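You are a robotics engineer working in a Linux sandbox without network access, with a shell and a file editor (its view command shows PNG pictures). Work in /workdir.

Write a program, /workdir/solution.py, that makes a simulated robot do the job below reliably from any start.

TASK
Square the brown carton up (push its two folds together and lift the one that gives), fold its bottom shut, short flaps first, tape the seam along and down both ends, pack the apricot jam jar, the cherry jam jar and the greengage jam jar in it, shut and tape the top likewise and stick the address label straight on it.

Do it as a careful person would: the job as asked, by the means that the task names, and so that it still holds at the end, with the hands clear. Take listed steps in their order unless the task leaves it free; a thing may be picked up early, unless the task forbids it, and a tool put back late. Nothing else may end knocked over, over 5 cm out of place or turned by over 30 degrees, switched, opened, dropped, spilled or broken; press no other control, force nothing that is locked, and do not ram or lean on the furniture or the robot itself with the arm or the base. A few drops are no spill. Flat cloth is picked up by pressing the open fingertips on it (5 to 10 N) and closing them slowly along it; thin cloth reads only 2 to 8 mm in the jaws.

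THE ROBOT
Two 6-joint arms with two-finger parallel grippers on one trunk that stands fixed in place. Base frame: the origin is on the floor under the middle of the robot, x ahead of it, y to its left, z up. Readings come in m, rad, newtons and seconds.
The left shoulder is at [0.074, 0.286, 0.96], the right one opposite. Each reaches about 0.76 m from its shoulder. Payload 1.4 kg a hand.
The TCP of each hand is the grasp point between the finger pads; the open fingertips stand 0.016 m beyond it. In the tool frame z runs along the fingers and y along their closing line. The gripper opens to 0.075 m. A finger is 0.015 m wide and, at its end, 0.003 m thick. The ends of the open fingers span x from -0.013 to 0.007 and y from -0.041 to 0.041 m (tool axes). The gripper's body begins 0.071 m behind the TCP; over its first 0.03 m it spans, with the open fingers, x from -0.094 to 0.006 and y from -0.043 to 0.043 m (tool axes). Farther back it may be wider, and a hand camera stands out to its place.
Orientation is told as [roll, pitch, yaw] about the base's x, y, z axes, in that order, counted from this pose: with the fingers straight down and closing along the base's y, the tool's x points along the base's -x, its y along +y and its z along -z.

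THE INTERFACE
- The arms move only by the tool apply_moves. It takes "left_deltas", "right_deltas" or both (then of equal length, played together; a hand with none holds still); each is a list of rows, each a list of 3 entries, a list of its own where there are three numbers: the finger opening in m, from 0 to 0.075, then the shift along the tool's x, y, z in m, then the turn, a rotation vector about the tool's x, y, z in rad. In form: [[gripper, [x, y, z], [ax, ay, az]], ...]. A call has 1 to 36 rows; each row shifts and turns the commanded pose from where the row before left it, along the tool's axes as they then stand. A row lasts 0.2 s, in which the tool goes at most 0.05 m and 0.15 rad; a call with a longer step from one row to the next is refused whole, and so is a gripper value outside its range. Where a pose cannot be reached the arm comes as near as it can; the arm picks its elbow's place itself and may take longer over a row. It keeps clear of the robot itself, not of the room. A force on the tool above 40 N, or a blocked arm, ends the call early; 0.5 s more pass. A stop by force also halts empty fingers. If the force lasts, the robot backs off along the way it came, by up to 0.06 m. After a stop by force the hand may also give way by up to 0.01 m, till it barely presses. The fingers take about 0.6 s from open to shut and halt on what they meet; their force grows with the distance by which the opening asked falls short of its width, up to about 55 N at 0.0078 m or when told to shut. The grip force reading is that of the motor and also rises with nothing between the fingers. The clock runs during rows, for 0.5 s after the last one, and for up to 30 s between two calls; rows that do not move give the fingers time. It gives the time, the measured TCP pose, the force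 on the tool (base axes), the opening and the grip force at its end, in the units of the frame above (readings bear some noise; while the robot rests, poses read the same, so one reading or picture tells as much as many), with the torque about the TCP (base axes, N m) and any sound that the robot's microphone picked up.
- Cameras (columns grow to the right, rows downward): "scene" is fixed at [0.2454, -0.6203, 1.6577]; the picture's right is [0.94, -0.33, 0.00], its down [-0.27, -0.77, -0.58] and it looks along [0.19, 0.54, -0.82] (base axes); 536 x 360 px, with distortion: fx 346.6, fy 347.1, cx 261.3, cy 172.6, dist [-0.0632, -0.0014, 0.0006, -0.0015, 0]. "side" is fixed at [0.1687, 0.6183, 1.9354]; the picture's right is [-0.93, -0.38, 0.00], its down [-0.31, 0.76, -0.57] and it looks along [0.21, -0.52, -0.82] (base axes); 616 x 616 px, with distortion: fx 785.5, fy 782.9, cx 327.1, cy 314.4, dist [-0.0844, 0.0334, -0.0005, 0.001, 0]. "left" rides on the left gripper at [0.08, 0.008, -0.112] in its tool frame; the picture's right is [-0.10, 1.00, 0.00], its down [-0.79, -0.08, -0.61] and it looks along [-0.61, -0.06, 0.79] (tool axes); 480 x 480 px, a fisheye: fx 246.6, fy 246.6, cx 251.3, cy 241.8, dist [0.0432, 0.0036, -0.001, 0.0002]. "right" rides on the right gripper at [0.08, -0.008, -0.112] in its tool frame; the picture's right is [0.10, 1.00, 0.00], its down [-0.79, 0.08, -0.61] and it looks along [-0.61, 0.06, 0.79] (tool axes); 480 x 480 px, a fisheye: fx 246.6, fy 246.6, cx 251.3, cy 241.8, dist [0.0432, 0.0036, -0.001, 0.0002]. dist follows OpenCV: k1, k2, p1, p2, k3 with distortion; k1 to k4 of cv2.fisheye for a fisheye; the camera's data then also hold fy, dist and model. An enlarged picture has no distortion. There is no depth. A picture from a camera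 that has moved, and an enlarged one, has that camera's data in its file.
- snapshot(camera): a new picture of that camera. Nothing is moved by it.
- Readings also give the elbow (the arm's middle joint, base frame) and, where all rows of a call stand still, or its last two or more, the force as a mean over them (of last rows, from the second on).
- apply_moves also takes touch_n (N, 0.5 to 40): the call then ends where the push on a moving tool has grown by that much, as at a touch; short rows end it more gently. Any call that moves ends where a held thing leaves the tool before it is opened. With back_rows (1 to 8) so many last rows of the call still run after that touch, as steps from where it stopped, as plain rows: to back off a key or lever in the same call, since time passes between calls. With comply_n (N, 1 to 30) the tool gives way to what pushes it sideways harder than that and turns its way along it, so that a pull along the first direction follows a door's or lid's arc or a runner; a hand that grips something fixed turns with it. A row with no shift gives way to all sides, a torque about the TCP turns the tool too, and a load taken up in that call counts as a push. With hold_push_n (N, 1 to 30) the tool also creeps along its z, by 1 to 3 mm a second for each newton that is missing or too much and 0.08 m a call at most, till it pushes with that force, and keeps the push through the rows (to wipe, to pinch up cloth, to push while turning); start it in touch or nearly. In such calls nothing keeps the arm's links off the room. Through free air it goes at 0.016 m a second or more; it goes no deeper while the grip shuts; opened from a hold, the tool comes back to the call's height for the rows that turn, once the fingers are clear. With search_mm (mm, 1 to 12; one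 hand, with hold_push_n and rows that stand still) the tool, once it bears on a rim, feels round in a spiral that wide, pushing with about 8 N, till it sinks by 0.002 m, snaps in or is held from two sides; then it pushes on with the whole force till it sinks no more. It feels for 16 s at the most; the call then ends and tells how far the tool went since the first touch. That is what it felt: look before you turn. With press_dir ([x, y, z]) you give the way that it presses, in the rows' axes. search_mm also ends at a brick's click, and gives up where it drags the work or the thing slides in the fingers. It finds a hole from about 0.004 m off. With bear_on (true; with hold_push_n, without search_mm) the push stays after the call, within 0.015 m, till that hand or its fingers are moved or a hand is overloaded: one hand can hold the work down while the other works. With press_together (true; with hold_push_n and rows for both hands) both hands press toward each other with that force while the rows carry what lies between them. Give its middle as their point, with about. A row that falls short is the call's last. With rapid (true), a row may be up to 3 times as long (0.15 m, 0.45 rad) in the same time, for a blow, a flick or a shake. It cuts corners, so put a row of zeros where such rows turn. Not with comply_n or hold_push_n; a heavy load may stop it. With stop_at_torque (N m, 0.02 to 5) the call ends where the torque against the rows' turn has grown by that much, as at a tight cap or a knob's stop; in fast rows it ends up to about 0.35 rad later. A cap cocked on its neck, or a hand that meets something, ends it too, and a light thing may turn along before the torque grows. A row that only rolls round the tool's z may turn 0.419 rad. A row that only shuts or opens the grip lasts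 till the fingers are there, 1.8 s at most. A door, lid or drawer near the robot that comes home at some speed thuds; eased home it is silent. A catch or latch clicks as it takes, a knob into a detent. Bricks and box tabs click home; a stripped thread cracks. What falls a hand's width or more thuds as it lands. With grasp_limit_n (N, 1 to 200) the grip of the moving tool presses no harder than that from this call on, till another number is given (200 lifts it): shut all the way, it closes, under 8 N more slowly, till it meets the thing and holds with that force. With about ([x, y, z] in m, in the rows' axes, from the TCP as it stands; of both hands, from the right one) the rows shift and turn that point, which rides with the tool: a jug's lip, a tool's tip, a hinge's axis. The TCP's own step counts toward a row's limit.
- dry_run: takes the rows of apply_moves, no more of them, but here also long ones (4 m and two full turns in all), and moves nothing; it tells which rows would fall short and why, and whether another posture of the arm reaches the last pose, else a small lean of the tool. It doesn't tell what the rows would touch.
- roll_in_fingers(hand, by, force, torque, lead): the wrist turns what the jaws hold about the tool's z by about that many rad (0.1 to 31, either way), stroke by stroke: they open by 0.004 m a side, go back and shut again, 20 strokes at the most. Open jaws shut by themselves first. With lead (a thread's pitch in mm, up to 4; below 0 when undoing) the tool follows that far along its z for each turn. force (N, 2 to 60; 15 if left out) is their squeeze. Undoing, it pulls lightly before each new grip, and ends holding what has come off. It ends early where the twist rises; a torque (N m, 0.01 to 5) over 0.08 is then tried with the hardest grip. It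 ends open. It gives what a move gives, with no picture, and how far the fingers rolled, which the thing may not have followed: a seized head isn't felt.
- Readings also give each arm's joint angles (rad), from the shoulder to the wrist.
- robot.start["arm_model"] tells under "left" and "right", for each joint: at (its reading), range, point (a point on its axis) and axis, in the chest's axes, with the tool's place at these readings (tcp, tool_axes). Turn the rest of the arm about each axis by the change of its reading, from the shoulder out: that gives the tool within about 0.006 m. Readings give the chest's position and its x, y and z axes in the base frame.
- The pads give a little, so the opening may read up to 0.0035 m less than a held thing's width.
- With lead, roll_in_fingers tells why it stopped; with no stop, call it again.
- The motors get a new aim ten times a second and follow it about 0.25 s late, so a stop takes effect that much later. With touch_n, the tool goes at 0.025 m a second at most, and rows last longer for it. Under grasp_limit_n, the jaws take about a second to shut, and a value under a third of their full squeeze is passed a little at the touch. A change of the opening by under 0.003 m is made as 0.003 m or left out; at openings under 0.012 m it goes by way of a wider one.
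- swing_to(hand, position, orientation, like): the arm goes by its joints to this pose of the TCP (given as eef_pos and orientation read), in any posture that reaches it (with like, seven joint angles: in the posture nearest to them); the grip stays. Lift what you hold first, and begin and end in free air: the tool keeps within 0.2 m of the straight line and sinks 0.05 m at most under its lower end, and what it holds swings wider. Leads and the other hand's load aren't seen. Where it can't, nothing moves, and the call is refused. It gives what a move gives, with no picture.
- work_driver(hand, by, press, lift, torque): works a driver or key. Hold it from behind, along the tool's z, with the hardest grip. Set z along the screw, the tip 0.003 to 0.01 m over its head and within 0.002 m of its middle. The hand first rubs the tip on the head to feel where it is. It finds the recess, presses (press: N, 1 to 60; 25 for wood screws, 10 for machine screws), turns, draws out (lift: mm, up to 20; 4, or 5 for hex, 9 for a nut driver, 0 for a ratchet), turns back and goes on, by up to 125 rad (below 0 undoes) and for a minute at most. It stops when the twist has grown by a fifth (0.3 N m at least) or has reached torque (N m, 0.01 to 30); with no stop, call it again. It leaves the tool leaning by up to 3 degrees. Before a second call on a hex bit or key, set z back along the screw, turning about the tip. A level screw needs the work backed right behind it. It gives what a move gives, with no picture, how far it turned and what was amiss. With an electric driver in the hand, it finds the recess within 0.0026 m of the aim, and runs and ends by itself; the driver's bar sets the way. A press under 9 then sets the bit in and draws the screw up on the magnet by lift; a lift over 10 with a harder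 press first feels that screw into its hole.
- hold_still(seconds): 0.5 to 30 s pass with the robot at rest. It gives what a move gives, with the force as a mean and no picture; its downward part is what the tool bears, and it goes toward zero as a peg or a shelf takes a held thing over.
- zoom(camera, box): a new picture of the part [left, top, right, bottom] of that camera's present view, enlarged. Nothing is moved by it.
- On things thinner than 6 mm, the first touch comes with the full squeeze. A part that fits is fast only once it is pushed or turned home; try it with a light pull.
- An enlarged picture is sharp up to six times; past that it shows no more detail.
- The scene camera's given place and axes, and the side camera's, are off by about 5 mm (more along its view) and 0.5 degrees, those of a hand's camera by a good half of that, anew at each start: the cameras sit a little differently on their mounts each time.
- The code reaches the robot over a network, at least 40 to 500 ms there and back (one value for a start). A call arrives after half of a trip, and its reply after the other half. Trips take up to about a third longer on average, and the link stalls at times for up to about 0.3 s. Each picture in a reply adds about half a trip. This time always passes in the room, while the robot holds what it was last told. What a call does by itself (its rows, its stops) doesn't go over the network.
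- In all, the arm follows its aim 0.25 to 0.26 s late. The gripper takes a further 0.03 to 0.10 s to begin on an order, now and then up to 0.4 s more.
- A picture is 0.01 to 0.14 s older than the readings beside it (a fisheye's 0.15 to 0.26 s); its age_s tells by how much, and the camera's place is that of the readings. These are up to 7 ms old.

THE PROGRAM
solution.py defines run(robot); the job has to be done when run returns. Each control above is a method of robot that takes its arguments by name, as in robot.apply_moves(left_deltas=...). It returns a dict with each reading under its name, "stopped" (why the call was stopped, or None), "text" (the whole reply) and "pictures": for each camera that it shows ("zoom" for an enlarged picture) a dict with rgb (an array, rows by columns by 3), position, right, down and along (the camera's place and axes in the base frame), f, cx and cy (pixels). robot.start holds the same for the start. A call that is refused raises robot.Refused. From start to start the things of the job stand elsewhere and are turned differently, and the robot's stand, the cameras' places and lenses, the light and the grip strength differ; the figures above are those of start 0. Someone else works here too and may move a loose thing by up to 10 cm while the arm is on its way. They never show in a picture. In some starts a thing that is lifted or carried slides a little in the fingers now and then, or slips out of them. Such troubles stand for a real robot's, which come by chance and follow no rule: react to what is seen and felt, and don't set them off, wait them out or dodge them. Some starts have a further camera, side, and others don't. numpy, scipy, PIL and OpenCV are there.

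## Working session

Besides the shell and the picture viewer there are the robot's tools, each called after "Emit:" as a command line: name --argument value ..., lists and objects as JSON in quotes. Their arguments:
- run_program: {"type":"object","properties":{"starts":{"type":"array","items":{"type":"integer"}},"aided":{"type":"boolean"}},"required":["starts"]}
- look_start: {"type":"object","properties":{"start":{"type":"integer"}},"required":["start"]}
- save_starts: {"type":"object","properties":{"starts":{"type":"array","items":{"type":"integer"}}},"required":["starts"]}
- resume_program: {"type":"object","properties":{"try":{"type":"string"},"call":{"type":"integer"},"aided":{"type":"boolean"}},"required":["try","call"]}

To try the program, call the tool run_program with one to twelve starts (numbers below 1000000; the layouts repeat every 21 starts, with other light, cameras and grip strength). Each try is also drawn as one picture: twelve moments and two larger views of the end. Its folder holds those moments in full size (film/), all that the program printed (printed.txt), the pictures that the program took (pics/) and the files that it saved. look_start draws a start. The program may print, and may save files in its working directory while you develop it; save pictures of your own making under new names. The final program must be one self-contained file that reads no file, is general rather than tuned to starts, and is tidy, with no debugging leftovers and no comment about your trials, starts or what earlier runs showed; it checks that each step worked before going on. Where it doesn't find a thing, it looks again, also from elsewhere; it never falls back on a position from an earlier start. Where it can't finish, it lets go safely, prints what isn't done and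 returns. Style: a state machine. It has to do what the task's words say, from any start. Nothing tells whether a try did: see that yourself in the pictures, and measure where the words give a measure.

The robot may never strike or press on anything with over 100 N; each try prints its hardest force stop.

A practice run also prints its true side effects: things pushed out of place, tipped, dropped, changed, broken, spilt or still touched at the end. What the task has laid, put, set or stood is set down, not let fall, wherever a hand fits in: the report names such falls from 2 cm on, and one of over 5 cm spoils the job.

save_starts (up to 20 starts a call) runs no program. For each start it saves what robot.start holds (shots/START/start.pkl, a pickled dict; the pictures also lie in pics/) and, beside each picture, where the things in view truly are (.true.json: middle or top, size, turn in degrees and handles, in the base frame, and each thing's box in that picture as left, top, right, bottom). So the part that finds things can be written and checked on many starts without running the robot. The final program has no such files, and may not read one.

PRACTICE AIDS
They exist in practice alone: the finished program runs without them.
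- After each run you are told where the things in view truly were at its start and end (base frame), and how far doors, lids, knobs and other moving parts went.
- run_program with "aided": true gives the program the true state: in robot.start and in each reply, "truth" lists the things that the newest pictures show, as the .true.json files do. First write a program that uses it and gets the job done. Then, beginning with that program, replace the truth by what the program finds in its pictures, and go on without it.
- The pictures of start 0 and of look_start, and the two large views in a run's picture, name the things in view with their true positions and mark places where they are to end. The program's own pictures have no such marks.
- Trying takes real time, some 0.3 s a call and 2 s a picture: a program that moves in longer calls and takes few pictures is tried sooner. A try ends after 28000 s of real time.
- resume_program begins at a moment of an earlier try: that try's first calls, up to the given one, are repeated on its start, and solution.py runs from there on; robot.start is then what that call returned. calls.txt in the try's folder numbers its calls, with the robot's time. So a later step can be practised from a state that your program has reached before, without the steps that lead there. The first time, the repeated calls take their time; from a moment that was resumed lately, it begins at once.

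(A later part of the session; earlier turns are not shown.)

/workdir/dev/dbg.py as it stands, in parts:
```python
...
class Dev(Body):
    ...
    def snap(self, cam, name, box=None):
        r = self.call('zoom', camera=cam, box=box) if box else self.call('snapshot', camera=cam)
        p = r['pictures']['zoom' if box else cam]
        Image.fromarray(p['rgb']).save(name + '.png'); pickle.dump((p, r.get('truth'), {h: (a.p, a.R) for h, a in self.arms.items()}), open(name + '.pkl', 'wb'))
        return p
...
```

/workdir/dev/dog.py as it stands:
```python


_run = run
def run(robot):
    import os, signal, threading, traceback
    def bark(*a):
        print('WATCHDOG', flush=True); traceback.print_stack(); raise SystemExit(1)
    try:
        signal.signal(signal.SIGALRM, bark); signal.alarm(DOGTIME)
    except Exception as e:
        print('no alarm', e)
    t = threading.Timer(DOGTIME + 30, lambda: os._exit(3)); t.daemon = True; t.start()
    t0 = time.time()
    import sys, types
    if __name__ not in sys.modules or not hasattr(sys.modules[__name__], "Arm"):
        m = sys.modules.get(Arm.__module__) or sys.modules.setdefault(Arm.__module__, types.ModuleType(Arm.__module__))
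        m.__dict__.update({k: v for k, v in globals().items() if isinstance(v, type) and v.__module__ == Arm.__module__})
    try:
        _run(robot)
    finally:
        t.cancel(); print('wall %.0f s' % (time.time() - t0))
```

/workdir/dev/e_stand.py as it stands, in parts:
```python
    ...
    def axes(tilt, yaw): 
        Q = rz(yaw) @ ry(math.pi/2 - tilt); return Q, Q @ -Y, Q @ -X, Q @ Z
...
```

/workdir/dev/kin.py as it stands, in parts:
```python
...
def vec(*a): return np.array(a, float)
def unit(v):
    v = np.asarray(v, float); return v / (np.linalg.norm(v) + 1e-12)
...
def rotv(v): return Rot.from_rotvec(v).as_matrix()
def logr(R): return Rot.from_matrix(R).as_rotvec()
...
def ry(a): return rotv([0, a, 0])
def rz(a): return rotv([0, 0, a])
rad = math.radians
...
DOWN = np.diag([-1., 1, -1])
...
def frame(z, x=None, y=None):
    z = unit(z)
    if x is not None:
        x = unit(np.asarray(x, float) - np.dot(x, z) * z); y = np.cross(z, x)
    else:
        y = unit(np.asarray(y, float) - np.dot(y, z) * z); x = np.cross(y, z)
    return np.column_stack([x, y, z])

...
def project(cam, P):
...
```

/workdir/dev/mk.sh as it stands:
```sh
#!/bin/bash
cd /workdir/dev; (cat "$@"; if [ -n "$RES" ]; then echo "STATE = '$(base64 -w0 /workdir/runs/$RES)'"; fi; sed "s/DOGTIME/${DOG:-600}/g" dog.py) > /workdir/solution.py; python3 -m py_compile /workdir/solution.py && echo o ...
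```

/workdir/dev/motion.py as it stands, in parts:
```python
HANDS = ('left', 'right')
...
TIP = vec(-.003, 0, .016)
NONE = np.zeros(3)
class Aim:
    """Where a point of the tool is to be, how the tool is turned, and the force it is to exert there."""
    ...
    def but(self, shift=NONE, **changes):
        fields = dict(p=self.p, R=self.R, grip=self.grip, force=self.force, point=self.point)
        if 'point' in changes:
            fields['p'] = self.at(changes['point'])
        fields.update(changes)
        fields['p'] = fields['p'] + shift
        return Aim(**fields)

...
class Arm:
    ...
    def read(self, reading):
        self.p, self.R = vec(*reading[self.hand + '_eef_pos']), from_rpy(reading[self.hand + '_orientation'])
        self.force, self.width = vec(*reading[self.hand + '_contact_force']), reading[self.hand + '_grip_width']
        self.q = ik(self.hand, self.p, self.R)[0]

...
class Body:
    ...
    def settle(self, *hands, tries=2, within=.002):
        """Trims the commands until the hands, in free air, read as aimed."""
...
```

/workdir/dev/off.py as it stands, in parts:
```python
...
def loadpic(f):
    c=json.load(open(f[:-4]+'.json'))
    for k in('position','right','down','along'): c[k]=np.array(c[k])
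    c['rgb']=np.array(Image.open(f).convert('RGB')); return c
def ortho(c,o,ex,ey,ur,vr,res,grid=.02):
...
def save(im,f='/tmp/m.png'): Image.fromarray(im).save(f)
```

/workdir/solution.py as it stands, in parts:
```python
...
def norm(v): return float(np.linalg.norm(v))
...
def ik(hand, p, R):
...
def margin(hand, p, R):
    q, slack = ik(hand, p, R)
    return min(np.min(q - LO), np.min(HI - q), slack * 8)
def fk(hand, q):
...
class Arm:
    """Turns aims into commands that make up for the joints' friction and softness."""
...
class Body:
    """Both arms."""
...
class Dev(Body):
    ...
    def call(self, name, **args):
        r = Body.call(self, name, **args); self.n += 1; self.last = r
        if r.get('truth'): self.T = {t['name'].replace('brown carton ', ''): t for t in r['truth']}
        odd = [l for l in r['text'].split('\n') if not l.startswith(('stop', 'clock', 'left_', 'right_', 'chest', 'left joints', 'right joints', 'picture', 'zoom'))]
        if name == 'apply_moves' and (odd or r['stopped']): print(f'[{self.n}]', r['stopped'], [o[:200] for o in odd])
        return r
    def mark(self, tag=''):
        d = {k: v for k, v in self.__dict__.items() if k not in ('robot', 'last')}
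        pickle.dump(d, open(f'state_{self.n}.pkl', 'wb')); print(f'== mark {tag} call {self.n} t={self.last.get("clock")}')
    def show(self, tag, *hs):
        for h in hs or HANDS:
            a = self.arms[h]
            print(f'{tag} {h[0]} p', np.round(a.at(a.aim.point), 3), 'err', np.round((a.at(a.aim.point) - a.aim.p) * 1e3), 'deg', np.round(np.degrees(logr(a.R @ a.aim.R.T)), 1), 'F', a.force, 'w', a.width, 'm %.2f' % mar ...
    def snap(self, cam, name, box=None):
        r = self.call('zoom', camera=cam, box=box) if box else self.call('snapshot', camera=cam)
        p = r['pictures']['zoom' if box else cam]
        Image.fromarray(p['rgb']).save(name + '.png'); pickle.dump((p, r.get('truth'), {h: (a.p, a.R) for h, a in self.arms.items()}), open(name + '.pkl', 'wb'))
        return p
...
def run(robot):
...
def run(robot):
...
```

View /tmp/m.png

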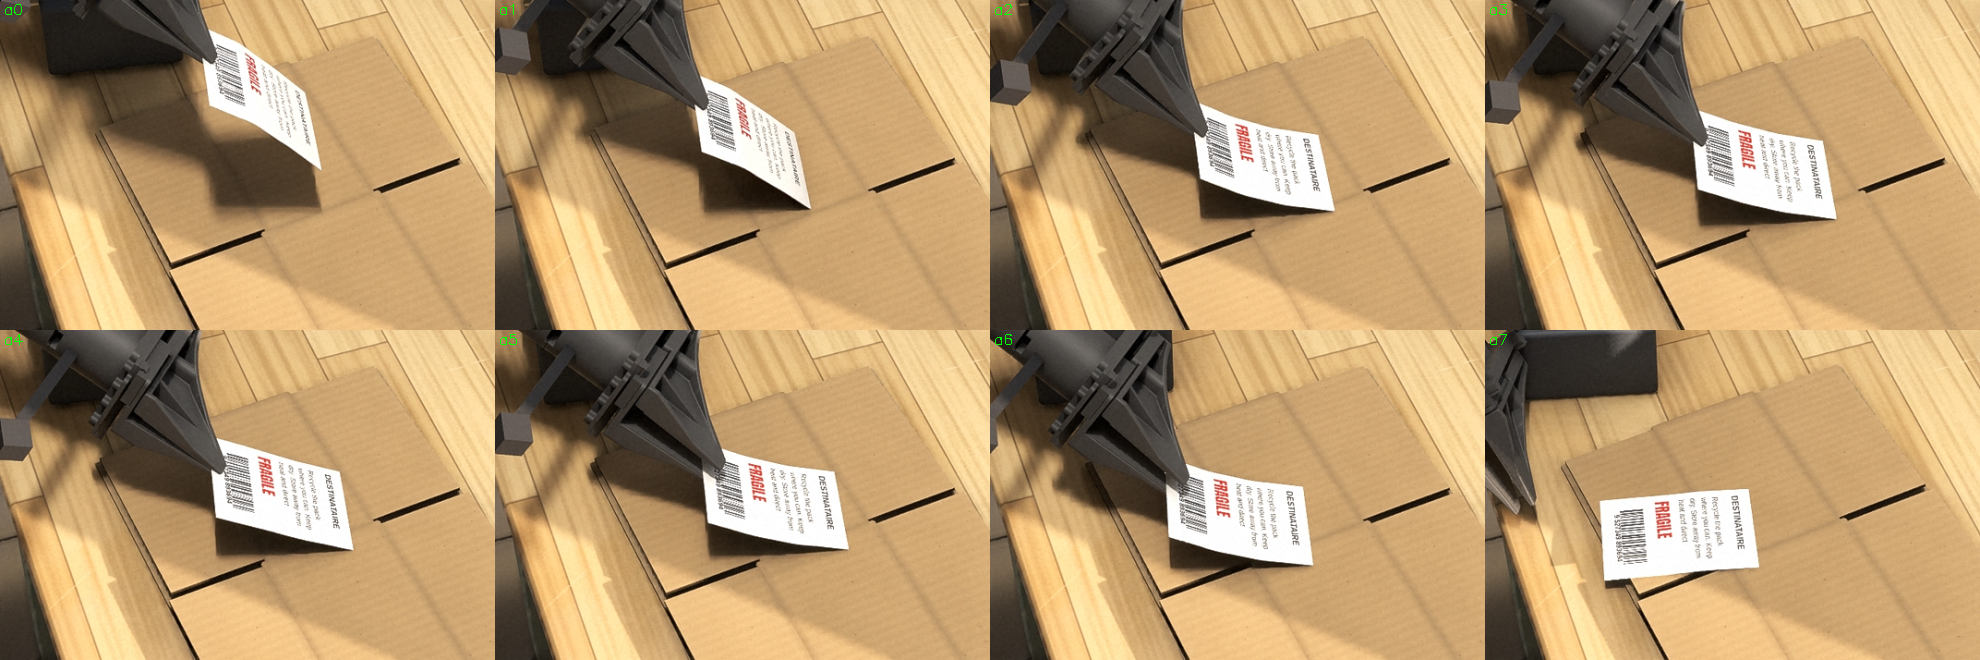

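```bash
cd /workdir/dev
cat > /tmp/ov.py <<'EOF'
import sys,pickle; sys.path.insert(0,'/workdir/dev')
from kin import *
out=[]
for f,h in [('060_start0/a6','left'),('060_start0/a4','left'),('059_start0/a6','left')]:
    p,T,H=pickle.load(open(f'/workdir/runs/{f}.pkl','rb')); im=cv2.cvtColor(p['rgb'],cv2.COLOR_RGB2BGR).copy(); P,R=H[h]
    k=900/im.shape[1]; im=cv2.resize(im,None,fx=k,fy=k)
    for x in np.arange(-.1,.11,.02):
        for z in np.arange(-.2,.021,.02):
            u=project(p,P+R@vec(x,0,z))*k; cv2.circle(im,tuple(int(a) for a in u),3 if abs(x)<1e-6 or abs(z+.1)<1e-6 or abs(z)<1e-6 else 2,(0,0,255) if abs(x)<1e-6 or abs(z+.1)<1e-6 or abs(z)<1e-6 else (0,255,0),-1)
    out.append(im[:520,:600])
cv2.imwrite('/tmp/m.png',np.hstack(out))
EOF
python3 /tmp/ov.py; cat reg.py; cat off.py
```

```text
exec(open('off.py').read())
from scipy.optimize import least_squares
def hp(im):
    g=np.log(cv2.cvtColor(im,cv2.COLOR_RGB2GRAY).astype(np.float32)+8)
    return np.clip(cv2.GaussianBlur(g,(0,0),1)-cv2.GaussianBlur(g,(0,0),4),-.04,.04)
ur,vr,res=(.25,.85),(-.6,.6),.001
def orth(c):
    us=np.arange(ur[0],ur[1],res);vs=np.arange(vr[0],vr[1],res)
    P=vec(0,0,.74)+us[None,:,None]*X+vs[:,None,None]*Y
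    uv=project(c,P).astype(np.float32); H,W=c['rgb'].shape[:2]
    ok=(uv[...,0]>3)&(uv[...,1]>3)&(uv[...,0]<W-3)&(uv[...,1]<H-3)&((P-c['position'])@c['along']>0)
    return cv2.remap(c['rgb'],uv[...,0],uv[...,1],cv2.INTER_CUBIC),ok,P
def moved(c,x):
    Q=rotv(x[:3]);d=dict(c)
    for k in('right','down','along'): d[k]=Q@c[k]
    d['position']=c['position']+x[3:]; return d
for s in (0,3):
    D=f'../runs/007_start{s}/'
    M=None
    for k in range(4):
        im,ok,P=orth(pickle.load(open(D+f'm{k}.pkl','rb'))[0])
        M=im if M is None else np.where(ok[...,None],im,M)
    if s==0: save(np.hstack([M,orth(pickle.load(open(D+'left2.pkl','rb'))[0])[0]]))
    HM=hp(M)
    for h in HANDS:
      for i in range(10):
        c,_,rd=pickle.load(open(D+f'{h}{i}.pkl','rb'))
        x=np.zeros(6);n=0
        for it,(S,T) in enumerate(((40,28),(14,24),(5,20))):
            cc=moved(c,x); im,ok,P=orth(cc); Hh=hp(im); A=[];B=[]
            for v in range(T+S,len(M)-T-S,18):
              for u in range(T+S,M.shape[1]-T-S,18):
                if not ok[v-T:v+T,u-T:u+T].all() or norm(P[v,u]-c['position'])>.55: continue
                r=cv2.matchTemplate(HM[v-T-S:v+T+S,u-T-S:u+T+S],Hh[v-T:v+T,u-T:u+T],cv2.TM_CCOEFF_NORMED)
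                _,m,_,l=cv2.minMaxLoc(r)
                r2=r.copy();cv2.circle(r2,l,4,-1,-1)
                if m>.45 and r2.max()<m*.9: A.append(project(cc,P[v,u]));B.append(P[v+l[1]-S,u+l[0]-S])
            if len(A)<8: n=0;break
            A=np.array(A);B=np.array(B)
            f=lambda x:np.r_[(project(moved(c,x),B)-A).ravel(),x[:3]/.05,x[3:]/.02]
            for sc in (10,3,1): x=least_squares(f,x,loss='cauchy',f_scale=sc).x
            n=(np.linalg.norm(f(x)[:-6].reshape(-1,2),axis=1)<1.2).sum()
        p=vec(*rd[h+'_eef_pos']);R=from_rpy(rd[h+'_orientation'])
        dp=c['position']+x[3:]+rotv(x[:3])@(p-c['position'])-p
        q=np.delete(rd[h+'_joint angles'],2)
        p0,R0,_=fk(h,q); J=np.array([np.r_[(fk(h,q+e*1e-4)[0]-p0),logr(fk(h,q+e*1e-4)[1]@R0.T)]/1e-4 for e in np.eye(6)]).T
        if n>14: print(s,h[0],i,n,'q',np.round(q,1),'tcp',np.round(dp*1e3),'rot',np.round(np.degrees(x[:3]),1),'tool',np.round(np.degrees(R.T@x[:3]),1),'dq',np.round(np.linalg.solve(J,np.r_[dp,x[:3]])*1e3))
for _f in ('kin','motion','dbg'): exec(open(f'/workdir/dev/{_f}.py').read())
def loadpic(f):
    c=json.load(open(f[:-4]+'.json'))
    for k in('position','right','down','along'): c[k]=np.array(c[k])
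    c['rgb']=np.array(Image.open(f).convert('RGB')); return c
def ortho(c,o,ex,ey,ur,vr,res,grid=.02):
    us=np.arange(ur[0],ur[1],res);vs=np.arange(vr[0],vr[1],res)
    P=o+us[None,:,None]*ex+vs[:,None,None]*ey
    uv=project(c,P).astype(np.float32)
    im=cv2.remap(c['rgb'],uv[...,0],uv[...,1],cv2.INTER_CUBIC)
    if grid:
        for u in np.arange(math.ceil(ur[0]/grid)*grid,ur[1],grid):
            i=int(round((u-ur[0])/res)); im[::4,min(i,im.shape[1]-1)]=(0,0,255); cv2.putText(im,f'{u*1000:.0f}',(i+1,10),0,.35,(0,0,255))
        for v in np.arange(math.ceil(vr[0]/grid)*grid,vr[1],grid):
            i=int(round((v-vr[0])/res)); im[min(i,im.shape[0]-1),::4]=(0,0,255); cv2.putText(im,f'{v*1000:.0f}',(1,i-1),0,.35,(0,0,255))
    return im
def save(im,f='/tmp/m.png'): Image.fromarray(im).save(f)
```

View /tmp/m.png

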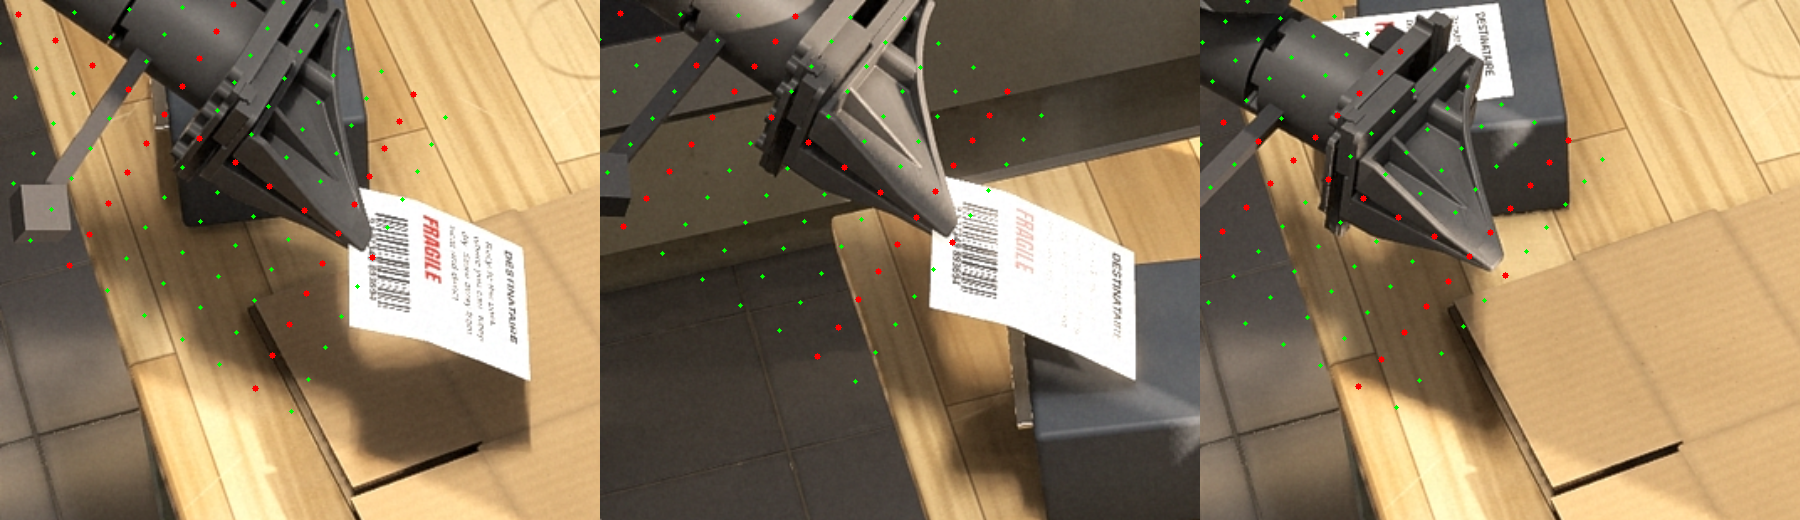

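```bash
cd /workdir/dev; cat > /tmp/o.py <<'EOF'
exec(open('/workdir/dev/off.py').read())
ims=[]
for s in (7,11,14,3,8,5,10,18):
    c=loadpic(f'/workdir/shots/{s}/pics/000_scene.png')
    im=ortho(c,vec(0,0,.745),-Y,-X,(-.5,.55),(-.8,-.2),.0022,.1); cv2.putText(im,str(s),(20,40),0,1,(255,0,0),2); ims.append(im)
save(np.vstack([np.hstack(ims[:4]),np.hstack(ims[4:])]))
EOF
python3 /tmp/o.py; ls /workdir/shots/7/pics
```

```text
000_left.json
000_left.png
000_left.true.json
000_right.json
000_right.png
000_right.true.json
000_scene.json
000_scene.png
000_scene.true.json
000_side.json
000_side.png
000_side.true.json
```

View /tmp/m.png

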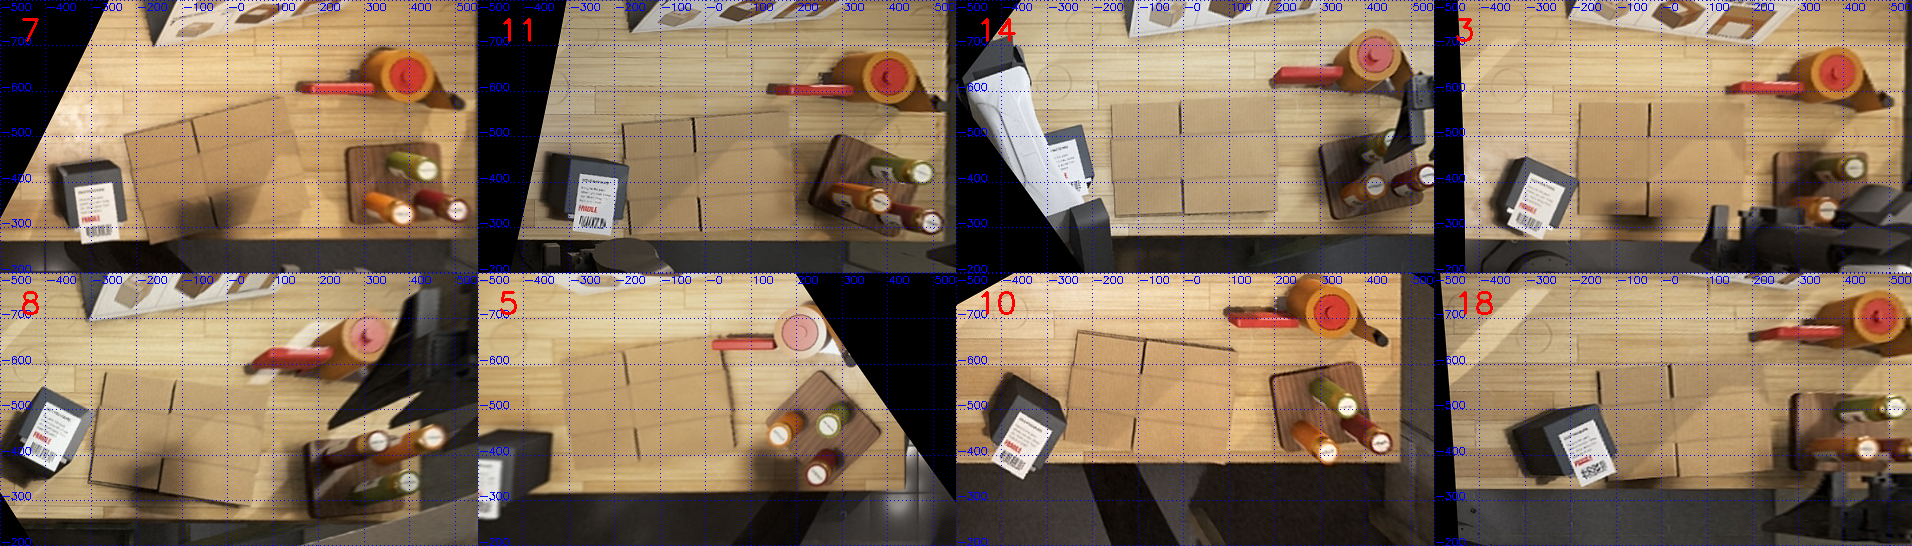

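```bash
cd /workdir/dev
cat > col.py <<'EOF'
"""Offline clearance model: hands as spheres, things as boxes."""
def hand_spheres(hand, p, R, g, gun=False):
    out = []
    for z in np.linspace(.014, -.066, 9):
        k = (.016 - z) / .082; th = .003 + .021 * k
        lo = np.interp(-z, [-.016, .045, .065], [-.012, -.045, -.09])
        for x in np.linspace(lo + th/2 if lo + th < .005 else -.004, .005 - min(th/2, .009), 4):
            for s in (-1, 1): out.append(('finger', vec(x, s * (g/2 + th/2), z), th/2 + .0005))
    for x in np.linspace(-.08, -.008, 4):
        for y in (-.029, 0, .029): out.append(('body', vec(x, y, -.086), .016))
    for z in (-.115, -.14, -.167): out.append(('motor', vec(-.044, 0, z), .032))
    for x in (0, .02, .04, .06): out.append(('stick', vec(x, 0, -.115), .006))
    out.append(('camera', vec(.08, 0, -.112), .014))
    if gun:
        for u in np.linspace(-.09, .02, 6): out.append(('handle', vec(u, 0, -.004), .016))
        for a in np.arange(8) * .785: out.append(('roll', vec(.0905 + .034*math.cos(a), -.0257 + .034*math.sin(a), -.004), .026))
        out.append(('blade', vec(.18, .012, -.004), .008))
    out = [(n, p + R @ c, r) for n, c, r in out]
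    sh, el, j4, w = fk(hand, ik(hand, p, R)[0])[2]
    for n, a, b, r in ('wrist', j4, w, .036), ('fore', el, j4, .033), ('upper', sh, el, .038):
        for t in np.linspace(0, 1, 3 if n == 'wrist' else 8): out.append((n, a + (b - a) * t, r))
    return [o[0] for o in out], np.array([o[1] for o in out]), np.array([o[2] for o in out])
def box_dist(P, c, Q, half):
    q = np.abs((P - c) @ Q) - half
    return np.linalg.norm(np.maximum(q, 0), axis=1) + np.minimum(q.max(1), 0)
EOF
cat > mock.py <<'EOF'
"""Runs /workdir/solution.py on an ideal arm with a frozen world: catches python errors, unreachable poses, near collisions."""
import sys, os, pickle, json, glob, numpy as np, types, io, contextlib
starts = [int(a) for a in sys.argv[1:]] or [0]
os.makedirs('/tmp/mock', exist_ok=True); os.chdir('/tmp/mock')
m = types.ModuleType('solution'); sys.modules['solution'] = m
exec(compile(open('/workdir/solution.py').read(), 'solution.py', 'exec'), m.__dict__)
exec(open('/workdir/dev/col.py').read(), m.__dict__)
worst = {}; near = {}; seen = {}; COL = int(os.environ.get('COL', 1)); LIM = float(os.environ.get('LIM', .008))
m.MOCK = True
oc = m.Arm.command
def cmd(self, aim):
    mg = m.margin(self.hand, aim.tcp, aim.R)
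    if mg < worst.get(self.hand, (9,))[0]: worst[self.hand] = (mg, np.round(m.ik(self.hand, aim.tcp, aim.R)[0], 2), np.round(aim.tcp, 3))
    r = oc(self, aim)
    b = m.BODY
    if COL and b is not None:
        S = {h: m.hand_spheres(h, a.aim.tcp, a.aim.R, a.aim.grip, a.load is not None and a.load[0] > 3) for h, a in b.arms.items()}
        (n1, P1, r1), (n2, P2, r2) = S['left'], S['right']
        D = np.linalg.norm(P1[:, None] - P2[None], axis=2) - r1[:, None] - r2[None]; i, j = np.unravel_index(D.argmin(), D.shape)
        note(('arms',), D[i, j] - .007, f'L{n1[i]}-R{n2[j]}(+7)')
        n, P, rr = S[self.hand]
        keep = np.array([k != 'finger' for k in n])
        for name, c, Q, half in b.world():
            d = m.box_dist(P, c, Q, half) - rr
            if name.startswith('~'): d = np.where(keep, d, 1)
            note((self.hand, name), d.min(), n[d.argmin()])
    return r
def note(k, d, what):
    if d < near.get(k, (9,))[0]: near[k] = (d, what)
m.Arm.command = cmd
om = m.Body.move
def move(self, *a, **k):
    worst.clear(); near.clear(); r = om(self, *a, **k); f = sys._getframe(1)
    while f.f_code.co_name in ('go', 'move'): f = f.f_back
    for h, w in worst.items():
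        key = (f.f_lineno, h)
        if w[0] < .05 and w[0] < seen.get(key, 9) - .03: seen[key] = w[0]; print(f'!!! MARGIN {f.f_code.co_name}:{key[0]} {h} {w[0]:.2f}', w[1], w[2])
    for h, w in near.items():
        key = (f.f_lineno, h)
        if w[0] < LIM and w[0] < seen.get(key, 9) - .004: seen[key] = w[0]; print(f'!!! NEAR {f.f_code.co_name}:{key[0]} {h} {w[1]} {w[0]*1e3:.0f}mm')
    return r
m.Body.move = move
oi = m.Arm.read
def read(self, r):
    oi(self, r)
    if hasattr(self, 'aim'):
        self.p, self.R, self.q, self.width = self.aim.tcp, self.aim.R, self.q_aim, self.aim.grip or getattr(m.BODY, 'mock_width', 0)
m.Arm.read = read
m.Dev.show = m.Dev.angles = m.Dev.look = m.Dev.snap = m.Dev.mark = lambda *a, **k: None
class R:
    class Refused(Exception): pass
    def rep(s, **k): return {**S, 'text': 'clock every row is in reach', 'clock': round(R.t, 1), **k}
    def apply_moves(s, **k):
        for h in m.HANDS:
            for g, d, w in k.get(h + '_deltas', []): assert np.linalg.norm(d) <= .05 and np.linalg.norm(w) <= .15 and 0 <= g <= .075
        R.t += .7 + .2 * max(len(k.get(h + '_deltas', [])) for h in m.HANDS); return s.rep()
    def hold_still(s, seconds): R.t += seconds; return s.rep()
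    def zoom(s, camera, box): return s.rep(pictures={'zoom': S['pictures'][camera]})
    def __getattr__(s, n): return lambda **k: s.rep()
for start in starts:
    S = pickle.load(open(f'/workdir/shots/{start}/start.pkl', 'rb')); T = {}
    for f in glob.glob(f'/workdir/shots/{start}/pics/*.true.json'):
        for t in json.load(open(f))['things']: T[t['name']] = t
    S['truth'] = list(T.values()); R.start = S; R.t = 0; seen.clear(); m.BODY = None
    print('--- start', start); m.run(R()); print('sim time %.0f' % R.t)
EOF
python3 - <<'EOF'
import json,glob
for s in (0,5,10,13,14,15,18):
    T={}
    for f in glob.glob(f'/workdir/shots/{s}/pics/*.true.json'):
        for t in json.load(open(f))['things']: T[t['name']]=t
    print(s,{k.replace('brown carton','c'):(v['centre'],v.get('yaw'),v.get('now')) for k,v in T.items() if 'carton' in k or 'gun' in k})
print(T.get('brown carton left wall'))
EOF
```

```text
Traceback (most recent call last):
  File "<stdin>", line 6, in <module>
KeyError: 'centre'
```

```bash
cd /workdir/dev; python3 - <<'EOF'
import json,glob
for s in (0,5,10,13,14,15,18):
    T={}
    for f in glob.glob(f'/workdir/shots/{s}/pics/*.true.json'):
        for t in json.load(open(f))['things']: T[t['name']]=t
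    print(s,{k.replace('brown carton','c'):(v.get('centre'),v.get('yaw')) for k,v in T.items() if 'carton' in k or 'gun' in k})
    if s==0: print(T['brown carton left wall']); print(T['brown carton inside']); print(T['brown carton front bottom flap'])
EOF
```

```text
0 {'c': ([0.526, 0.044, 0.742], -85.0), 'c inside': (None, -85.0), 'c left bottom flap': ([0.441, 0.066, 0.749], None), 'c front bottom flap': ([0.44, 0.036, 0.742], None), 'c back bottom flap': ([0.454, -0.113, 0.751], None), 'c left wall': ([0.523, 0.074, 0.749], None), 'c right bottom flap': ([0.46, -0.143, 0.744], None), 'c back wall': ([0.54, -0.106, 0.751], None), 'c left top flap': ([0.605, 0.081, 0.749], None), 'c front top flap': ([0.612, 0.052, 0.742], None)}
{'name': 'brown carton left wall', 'centre': [0.523, 0.074, 0.749], 'moves': 'turns', 'axis': [-1.0, -0.09, 0.0], 'pivot': [0.53, -0.001, 0.749], 'now': 2.0, 'shut_open': [90.0, 0.0], 'box': [231, 239, 313, 284]}
{'name': 'brown carton inside', 'top': [0.484, 0.04, 0.819], 'size': [0.198, 0.138], 'yaw': -85.0}
{'name': 'brown carton front bottom flap', 'centre': [0.44, 0.036, 0.742], 'handles': [[0.407, 0.067, 0.742]], 'moves': 'turns', 'axis': [-0.09, 1.0, 0.0], 'pivot': [0.478, 0.039, 0.742], 'now': 0.0, 'shut_open': [90.0, 0.0], 'box': [194, 202, 305, 249]}
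5 {'c inside': (None, -82.0), 'c right bottom flap': ([0.452, 0.006, 0.744], None), 'c back bottom flap': ([0.444, 0.036, 0.751], None), 'c right wall': ([0.534, 0.018, 0.744], None), 'c back wall': ([0.53, 0.048, 0.751], None), 'c left bottom flap': ([0.423, 0.214, 0.748], None), 'c front bottom flap': ([0.423, 0.184, 0.742], None), 'c right top flap': ([0.616, 0.03, 0.744], None), 'c back top flap': ([0.615, 0.06, 0.751], None), 'c left wall': ([0.504, 0.226, 0.748], None)}
10 {'c inside': (None, -97.0), 'c left bottom flap': ([0.455, 0.188, 0.748], None), 'c front bottom flap': ([0.448, 0.158, 0.742], None)}
13 {'c inside': (None, -90.0), 'c back bottom flap': ([0.444, -0.087, 0.751], None), 'c back wall': ([0.531, -0.087, 0.751], None), 'c front bottom flap': ([0.444, 0.063, 0.742], None), 'c back top flap': ([0.617, -0.087, 0.751], None), 'c left bottom flap': ([0.448, 0.093, 0.748], None), 'red tape gun': ([0.67, -0.345, 0.769], -90.0), 'c left wall': ([0.531, 0.093, 0.748], None)}
14 {'c': ([0.437, 0.052, 0.742], -88.0), 'c inside': (None, -88.0), 'c right bottom flap': ([0.36, -0.131, 0.744], None), 'c back bottom flap': ([0.355, -0.101, 0.751], None), 'c back wall': ([0.442, -0.098, 0.751], None), 'red tape gun': ([0.62, -0.345, 0.769], -90.0), 'c back top flap': ([0.528, -0.096, 0.751], None), 'c left bottom flap': ([0.354, 0.079, 0.748], None), 'c left wall': ([0.436, 0.082, 0.748], None), 'c front bottom flap': ([0.351, 0.049, 0.742], None)}
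15 {'c': ([0.494, 0.157, 0.742], -94.0), 'c inside': (None, -94.0), 'c back bottom flap': ([0.398, 0.013, 0.751], None), 'c back wall': ([0.484, 0.007, 0.751], None), 'c left bottom flap': ([0.414, 0.193, 0.748], None), 'c back top flap': ([0.57, 0.001, 0.751], None), 'c front bottom flap': ([0.408, 0.163, 0.742], None), 'red tape gun': ([0.62, -0.244, 0.769], -90.0), 'c left wall': ([0.497, 0.187, 0.748], None)}
18 {'c inside': (None, -85.0), 'c left bottom flap': ([0.382, 0.057, 0.748], None), 'c right bottom flap': ([0.399, -0.153, 0.744], None), 'c front bottom flap': ([0.38, 0.027, 0.742], None), 'c back bottom flap': ([0.392, -0.123, 0.751], None), 'c right wall': ([0.481, -0.146, 0.744], None), 'c left wall': ([0.464, 0.063, 0.748], None), 'c back wall': ([0.479, -0.116, 0.751], None), 'c right top flap': ([0.563, -0.139, 0.744], None), 'c back top flap': ([0.565, -0.109, 0.751], None)}
```

```bash
cd /workdir/dev; cat > shapes.py <<'EOF'


TABLE = .74
LONG, WIDE, FLAP = .105, .075, .076
SEAM_ON_FLAPS, SEAM_ON_BOTTOM = .174, .103
WORK_YAW = rad(-30)


class Flat:
    """The flat carton: s runs from its left fold to its right one, d from its middle toward the robot."""
    def __init__(self, fold, yaw):
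        self.fold, self.yaw = vec(fold[0], fold[1], TABLE), yaw
        self.Q = rz(yaw)
        self.e, self.n = -self.Q[:, 1], -self.Q[:, 0]

    def at(self, s, d, z=0.):
        return self.fold + self.e * s + self.n * d + Z * z


class Box:
    """The standing carton: s runs along the seam away from the robot, t to the left of it, h up from the seam."""
    def __init__(self, centre, yaw, seam):
        self.centre, self.yaw, self.seam = vec(centre[0], centre[1], TABLE), yaw, seam
        self.Q = rz(yaw)
        self.e, self.w = self.Q[:, 0], self.Q[:, 1]

    def at(self, s, t, h=0.):
        return self.centre + self.e * s + self.w * t + Z * (self.seam + h)

    def way(self, s, t, h):
        return self.Q @ vec(s, t, h)


def pad(opening, side):
    """The end of one finger's pad, in the tool's axes."""
    return vec(-.003, side * opening / 2, .016)


def first_in_reach(options, aims_of, least=.08):
    """The first option whose aims keep the joints off their ends, else the one that comes nearest to that."""
    best = None
    for option in options:
        room = min(margin(hand, aim.tcp, aim.R) for hand, aim in aims_of(option))
        if room >= least:
            return option
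        if best is None or room > best[0]:
            best = room, option
    return best[1]
EOF
cat > job1.py <<'EOF'


class Job(Body):
    def park(self, *hands):
        aims = {hand: Aim(vec(.24, .46 if hand == 'left' else -.46, 1.02), DOWN, by_joints=True) for hand in hands}
        self.move(speed=.3, **aims)

    def survey(self):
        self.find_scene()
        return 'pry'

    def pry(self):
        """Slides a finger under the upper bottom flap of the flat carton, against the other hand, and pinches it."""
        flat = self.find_flat()
        opening, tip = .06, vec(-.003, -.033, .016)
        push = unit(-flat.n - flat.e * .35)

        def hook(s, d, z, tilt, force=NONE, skew=None):
            turn = rz(self.skew if skew is None else skew) @ ry(-tilt) @ rz(-math.pi / 2) @ DOWN
            return Aim(flat.at(s, d, z), flat.Q @ turn, opening, force, tip)

        def stop(d, z, force=NONE):
            return Aim(flat.at(.14, d, z), rz(-.4) @ ry(-lean) @ rz(-.9) @ DOWN, 0, force, vec(.003, 0, .016))

        self.skew = first_in_reach(np.arange(0, .8, .05), lambda skew: [
            ('right', hook(.235, .14, 0, .95, skew=skew)), ('right', hook(.215, .06, .06, 1.15, skew=skew))])
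        lean = .85
        self.move(left=[stop(-.1, .13).but(by_joints=True), stop(-.142, .04)],
                  right=[hook(.235, .13, .15, .95).but(by_joints=True), hook(.235, .105, .03, .95)], speed=.25)
        self.settle('left', 'right')
        self.move(left=stop(-.142, 0, -Z * 3), right=hook(.235, .105, .004, .95, -Z * 3), speed=.05)
        self.show('down')
        level = self.right.at(tip)[2] - TABLE - .008
        self.move(left=stop(-.134, 0, -Z * 6), right=[hook(.235, .11, level + .022, .95), hook(.235, .142, level + .018, .95),
                                                     hook(.235, .14, level + .003, .95)], speed=.07)
        self.settle('right', within=.0015)
        self.show('hover')
        for s, d, z, tilt, force in (.235, .112, .003, .95, 2), (.235, .108, .025, 1.05, 2), (.235, .1, .07, 1.2, 2), \
                                    (.225, .08, .065, 1.2, 3), (.215, .055, .06, 1.2, 4):
            self.move(right=hook(s, d, level + z, tilt, push * force + Z * (z > .01) * .7),
                      left=stop(-.134, 0, -Z * 7 - push * force), speed=.05)
            self.show('in', 'right'); self.angles()
        self.move(right=self.right.aim.but(point=TIP, grip=0, shift=-self.right.R[:, 1] * .03), rest=3)
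        self.show('shut'); self.snap('right', 'shut')
        if not .001 < self.right.width < .0055:
            raise Trouble('the flat carton was not pried open')
        return 'square'

    def hanging(self, place, yaw, tilt):
        """The right hand with the carton hanging from it, and the carton's axes: along, up its flaps, across."""
        Q = rz(yaw) @ ry(math.pi / 2 - tilt)
        aim = Aim(place, Q @ rz(self.skew) @ ry(-math.pi / 2) @ rz(-math.pi / 2) @ DOWN, 0, point=TIP)
        return aim, Q @ -Y, Q @ -X, Q @ Z

    def square(self):
        """Lifts the carton by its flap and pushes the free fold toward the held one, well past square."""
        place = vec(.42, self.spot.centre[1] + .04, 1.02)

        def door(angle, force, gap=.007, yaw=.35):
            hold, e, d, w = self.hanging(place, yaw, tilt)
            a = rad(angle)
            along, out = -math.cos(a) * e - math.sin(a) * w, math.cos(a) * w - math.sin(a) * e
            touch = place - e * .058 - d * .06 + w * .008 + along * .12 + out * gap
            lean = np.interp(angle, [0, 70], [.3, 1.1])
            return dict(left=Aim(touch, frame(-d - lean * out, x=along), 0, -out * force, TIP),
                        right=hold.but(point=hold.R.T @ (touch - hold.tcp), force=out * force * .9))

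        tilt = .45
        for tilt in np.arange(.45, .8, .05):
            if all(margin(hand, aim.tcp, aim.R) > .08 for angle in (0, 60, 130) for hand, aim in door(angle, 0).items()):
                break
        held = self.right.aim.but(force=NONE, p=self.right.at(TIP))
        start = door(0, 0, .045)
        self.move(left=self.left.aim.but(vec(-.02, .05, .12), force=NONE), right=held.but(vec(-.01, .02, .05)), speed=.12)
        self.move(left=start['left'].but(vec(0, .1, .06), by_joints=True), speed=.25)
        self.move(right=[self.hanging(place + vec(-.01, 0, -.07), .2, .9)[0], self.hanging(place, .35, tilt)[0]], speed=.15)
        self.move(left=[start['left'].but(Z * .05), start['left']], right=start['right'], speed=.15)
        self.angles('hang')
        for angles in [(2, 1), (20, 3.5), (40, 3.5), (60, 3), (80, 2.5), (100, 2), (116, 2), (132, 2)], [(132, 2)]:
            way = [door(*step) for step in angles]
            self.move(speed=.09, rest=4, **{hand: [aims[hand] for aims in way] for hand in HANDS})
            self.show('door'); self.look('door', place - Z * .1)
        way = [door(100, 0), door(70, 0, .03)]
        self.move(speed=.12, **{hand: [aims[hand] for aims in way] for hand in HANDS})
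        return 'stand'

    def stand(self):
        """Sets the carton down on its top flaps, on one edge first, and eases it over onto the other."""
        box = self.spot
        yaw = box.yaw + math.pi / 2

        def grip_at(tilt):
            return box.centre - box.e * .032 + box.w * (.074 - .206 * math.sin(tilt) + .148 * math.cos(tilt) - .148) \
                + Z * (.206 * math.cos(tilt) + .148 * math.sin(tilt))

        tilt = first_in_reach(np.arange(.2, .52, .03), lambda t: [('right', self.hanging(grip_at(t) + Z * .01, yaw, t)[0])], .04)
        down = self.hanging(grip_at(tilt), yaw, tilt)[0]
        self.move(left=self.left.aim.but(vec(0, .14, .05), force=NONE), speed=.2)
        self.move(right=[self.hanging(down.p + Z * .035, yaw, tilt + .1)[0], down.but(Z * .003)], speed=.13)
        self.show('down', 'right'); self.angles(f'tilt {tilt:.2f}')
        opening = .05
        finger = pad(opening, np.sign(down.R[:, 1] @ box.w))
        way = [Aim(grip_at(tilt * k) + Z * .012 * (1 - k) + box.w * .008 * (1 - k), self.hanging(NONE, yaw, tilt + .35 * (1 - k))[0].R,
                   opening, point=finger) for k in (.7, .35, 0)]
        self.move(right=down.but(Z * .003, grip=.012), rest=1)
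        self.move(right=way, speed=.1)
        self.look('eased', box.at(0, 0, -.05))
        self.move(right=way[-1].but(Z * .05 - box.w * .03, R=rotv(box.e * .2) @ way[-1].R), speed=.15)
        self.park('right')
        self.look('stands', box.at(0, 0, -.05))
        return 'fold_short'
EOF
cat > main.py <<'EOF'


class Trouble(Exception):
    """A step that could not be done."""
EOF
cat > dbg.py <<'EOF'

import pickle, json, base64
from PIL import Image
np.set_printoptions(precision=4, suppress=True, linewidth=170)
STATE = None; MOCK = False; BODY = None; FROM = None; UNTIL = None; PICS = True
class Dev(Job):
    n = 0; T = {}; state = 'survey'; mock_width = .003
    def call(self, name, **args):
        r = Job.call(self, name, **args); self.n += 1; self.last = r
        if r.get('clock') is not None: self.clock = r['clock']
        if r.get('truth'): self.T = {t['name'].replace('brown carton ', ''): t for t in r['truth']}; self.TT = {**self.TT, **self.T}
        odd = [l for l in r['text'].split('\n') if not l.startswith(('stop', 'clock', 'left_', 'right_', 'chest', 'left joints', 'right joints', 'picture', 'zoom'))]
        if name == 'apply_moves' and (odd or r['stopped']): print(f'[{self.n}]', r['stopped'], [o[:200] for o in odd])
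        return r
    def mark(self, tag=''):
        d = {k: v for k, v in self.__dict__.items() if k not in ('robot', 'last')}
        pickle.dump(d, open(f'state_{self.n}.pkl', 'wb')); print(f'== mark {tag} call {self.n} t={self.clock}')
    def show(self, tag, *hs):
        for h in hs or HANDS:
            a = self.arms[h]
            print(f'{tag} {h[0]} p', np.round(a.at(a.aim.point), 3), 'err', np.round((a.at(a.aim.point) - a.aim.p) * 1e3), 'deg', np.round(np.degrees(logr(a.R @ a.aim.R.T)), 1), 'F', a.force, 'w', a.width, 'm %.2f' % margin(h, a.aim.tcp, a.aim.R))
    def snap(self, cam, name, box=None):
        r = self.call('zoom', camera=cam, box=box) if box else self.call('snapshot', camera=cam)
        p = r['pictures']['zoom' if box else cam]; name = f'p{self.n:03d}_{name}'
        Image.fromarray(p['rgb']).save(name + '.png'); pickle.dump((p, r.get('truth'), {h: (a.p, a.R, a.width) for h, a in self.arms.items()}), open(name + '.pkl', 'wb'))
        return p
    def look(self, name, P, size=.55, cam=None):
        cam = cam or ('side' if 'side' in self.cams else 'scene')
        c = self.cams[cam]; P = np.array(P, float)
        u, v = project(c, P); h = size / 2 * c['f'] / norm(P - c['position']); H, W = c['shape']
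        self.snap(cam, name, [int(max(0, u - h * W / H)), int(max(0, v - h)), int(min(W, u + h * W / H)), int(min(H, v + h))])
        self.angles(name)
    def angles(self, tag=''):
        c = self.T.get('brown carton', {}); i = self.T.get('inside', {})
        print('  ', tag, ' '.join(f"{''.join(w[0] for w in k.split())}={t['now']:.0f}" for k, t in sorted(self.T.items()) if 'now' in t), i.get('top'), i.get('yaw'), 'tilt', c.get('tilt'))
    def world(self):
        T = self.T0; out = []
        for k in ('label feeder', 'jam board', 'apricot jam jar', 'cherry jam jar', 'greengage jam jar'):
            if k in T and k not in getattr(self, 'gone', ()): out.append((k, vec(*T[k]['centre']), rz(rad(T[k]['yaw'])), vec(*T[k]['size']) / 2))
        out.append(('~table', vec(.9, 0, .7), np.eye(3), vec(.62, 1, .04)))
        if self.state not in ('survey', 'pry', 'square', 'stand', 'turn_over'):
            b = self.spot; H = getattr(self, 'box', b).seam
            out.append(('~carton', b.centre + Z * H / 2, b.Q, vec(.105, .075, H / 2)))
            if self.state in ('fold_short', 'pack'):
                for t in (-1, 1): out.append((f'~long{t}', b.centre + Z * (H + .037) + b.w * t * .073, b.Q, vec(.102, .002, .038)))
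            if self.state == 'pack':
                out.pop(-3)
                for t in (-1, 1): out.append((f'short{t}', b.centre + Z * (H + .07) / 2 + b.e * t * .103, b.Q, vec(.002, .075, (H + .07) / 2)))
                for t in (-1, 1): out.append((f'long{t}', b.centre + Z * (H + .075) / 2 + b.w * t * .073, b.Q, vec(.105, .002, (H + .075) / 2)))
        return out
    def find_scene(self):
        T = self.T0; jars = [vec(*t['centre']) for k, t in T.items() if k.endswith('jar')]
        feeder = vec(*T['label feeder']['centre']); board = vec(*T['jam board']['centre'])
        edge = min(feeder[0] - .075, board[0] - .11)
        self.spot = Box((max(.45, edge + .1), np.clip((feeder[1] + board[1]) / 2 + .03, -.02, .06)), WORK_YAW, SEAM_ON_FLAPS); print('spot', self.spot.centre)
    def find_flat(self):
        i = self.TT['inside']; yaw = rad(i['yaw'] + 90); Q = rz(yaw)
        return Flat(vec(*i['top']) + Q @ vec(.042, .105, 0), yaw)
    def find_box(self, seam):
        if MOCK: return Box(self.spot.centre, self.spot.yaw, seam)
        self.look('box', self.spot.at(0, 0, -.05))
        i = self.TT['inside']; yaw = (rad(i['yaw']) - WORK_YAW + math.pi / 2) % math.pi + WORK_YAW - math.pi / 2
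        th = rad(self.TT.get('left wall', {}).get('now', 90))
        return Box(vec(*i['top']) + rz(rad(i['yaw'])) @ X * -.075 * math.cos(th), yaw, seam)
def run(robot):
    global BODY
    b = BODY = Dev(robot); b.last = robot.start; b.clock = 0
    if STATE:
        import io
        class U(pickle.Unpickler):
            def find_class(s, m, n): return globals()[n] if n in globals() and not m.startswith('numpy') else super().find_class(m, n)
        b.__dict__.update(U(io.BytesIO(base64.b64decode(STATE))).load())
    else:
        b.cams = {k: {**{a: v for a, v in p.items() if a != 'rgb'}, 'shape': p['rgb'].shape[:2]} for k, p in robot.start['pictures'].items()}
        b.T = b.T0 = b.TT = {t['name'].replace('brown carton ', ''): t for t in robot.start.get('truth', [])}
    b.state = FROM or b.state
    for _ in range(60):
        if b.state in (None, UNTIL) or not hasattr(b, b.state): break
        try:
            b.state = getattr(b, b.state)()
        except Trouble as e:
            print('TROUBLE', e); break
        b.mark(b.state)
EOF
cat > mk.sh <<'EOF'
#!/bin/bash
# usage: [RES=run/state_N.pkl] [FROM=state] [UNTIL=state] [DOG=s] ./mk.sh [extra files after dbg.py]
cd /workdir/dev; (cat kin.py motion.py shapes.py main.py $(ls see*.py 2>/dev/null) job?.py dbg.py "$@"; if [ -n "$RES" ]; then echo "STATE = '$(base64 -w0 /workdir/runs/$RES)'"; fi; [ -n "$FROM" ] && echo "FROM = '$FROM'"; [ -n "$UNTIL" ] && echo "UNTIL = '$UNTIL'"; sed "s/DOGTIME/${DOG:-600}/g" dog.py) > /workdir/solution.py; python3 -m py_compile /workdir/solution.py && echo ok; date
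EOF
./mk.sh; timeout 200 python3 mock.py 0 5 7 8 10 2 18 | cut -c1-200
```

```text
ok
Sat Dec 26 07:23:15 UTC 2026
--- start 0
spot [ 0.451 -0.02   0.74 ]
!!! MARGIN square:403 left -0.04 [ 0.1   0.36  1.06  1.58  1.64 -1.13] [0.425 0.314 1.065]
!!! MARGIN square:405 left -0.06 [ 0.31  0.43  0.99  1.59  1.67 -0.92] [0.425 0.236 1.057]
wall 1 s
sim time 58
--- start 5
spot [0.45 0.06 0.74]
!!! MARGIN square:403 left -0.03 [-0.12  0.36  1.06  1.57  1.61 -1.35] [0.425 0.394 1.065]
!!! MARGIN square:404 right 0.02 [0.91 0.3  1.86 0.19 1.94 2.04] [0.399 0.098 0.969]
!!! MARGIN square:405 left -0.02 [-0.08  0.35  1.08  1.56  1.61 -1.3 ] [0.425 0.378 1.063]
wall 1 s
sim time 59
--- start 7
wall 0 sTraceback (most recent call last):
  File "/workdir/dev/mock.py", line 65, in <module>
    print('--- start', start); m.run(R()); print('sim time %.0f' % R.t)
                               ~~~~~^^^^^
  File "solution.py", line 541, in run
    _run(robot)
    ~~~~^^^^^^^
  File "solution.py", line 519, in run
    b.state = getattr(b, b.state)()
              ~~~~~~~~~~~~~~~~~~~^^
  File "solution.py", line 337, in survey
    self.find_scene()
    ~~~~~~~~~~~~~~~^^
  File "solution.py", line 492, in find_scene
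    feeder = vec(*T['label feeder']['centre']); board = vec(*T['jam board']['centre'])
                  ~^^^^^^^^^^^^^^^^
KeyError: 'label feeder'
```

```bash
cd /workdir/dev; python3 - <<'EOF'
s=open('dbg.py').read()
s=s.replace("feeder = vec(*T['label feeder']['centre'])","feeder = vec(*T['address label']['centre']) + X * .026")
open('dbg.py','w').write(s)
s=open('job1.py').read()
s=s.replace("self.move(left=start['left'].but(vec(0, .1, .06), by_joints=True), speed=.25)","leaning = start['left'].but(Z * .05, R=ry(-.25) @ start['left'].R)\n        self.move(left=leaning.but(Y * .1, by_joints=True), speed=.25)")
s=s.replace("left=[start['left'].but(Z * .05), start['left']]","left=[leaning, start['left']]")
s=s.replace("place + vec(-.01, 0, -.07), .2, .9)","place + vec(-.01, 0, -.07), .3, .9)")
open('job1.py','w').write(s)
EOF
./mk.sh; timeout 300 python3 mock.py 0 5 7 8 10 2 18 9| cut -c1-200 | grep -v -E "^wall|^spot"
```

```text
ok
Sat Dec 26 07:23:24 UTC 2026
--- start 0
sim time 58
--- start 5
sim time 58
--- start 7
sim time 58
--- start 8
!!! MARGIN stand:428 right -0.20 [0.46 1.09 0.34 1.73 0.77 0.8 ] [0.404 0.029 1.008]
!!! MARGIN stand:434 right -0.20 [0.46 1.09 0.34 1.73 0.77 0.8 ] [0.404 0.029 1.008]
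!!! MARGIN stand:435 right -0.07 [0.46 1.03 0.5  1.6  0.76 0.81] [0.406 0.034 1.001]
sim time 59
--- start 10
!!! MARGIN stand:428 right -0.09 [0.47 1.09 0.24 1.63 0.97 0.95] [0.441 0.031 1.009]
!!! MARGIN stand:434 right -0.09 [0.47 1.09 0.24 1.63 0.97 0.95] [0.441 0.031 1.009]
!!! MARGIN stand:435 right 0.03 [0.47 0.98 0.48 1.45 0.95 0.95] [0.444 0.035 1.002]
sim time 59
--- start 2
!!! MARGIN square:405 right 0.04 [0.95 0.32 1.84 0.21 2.05 2.01] [0.398 0.099 0.967]
sim time 58
--- start 18
sim time 59
--- start 9
sim time 59
```

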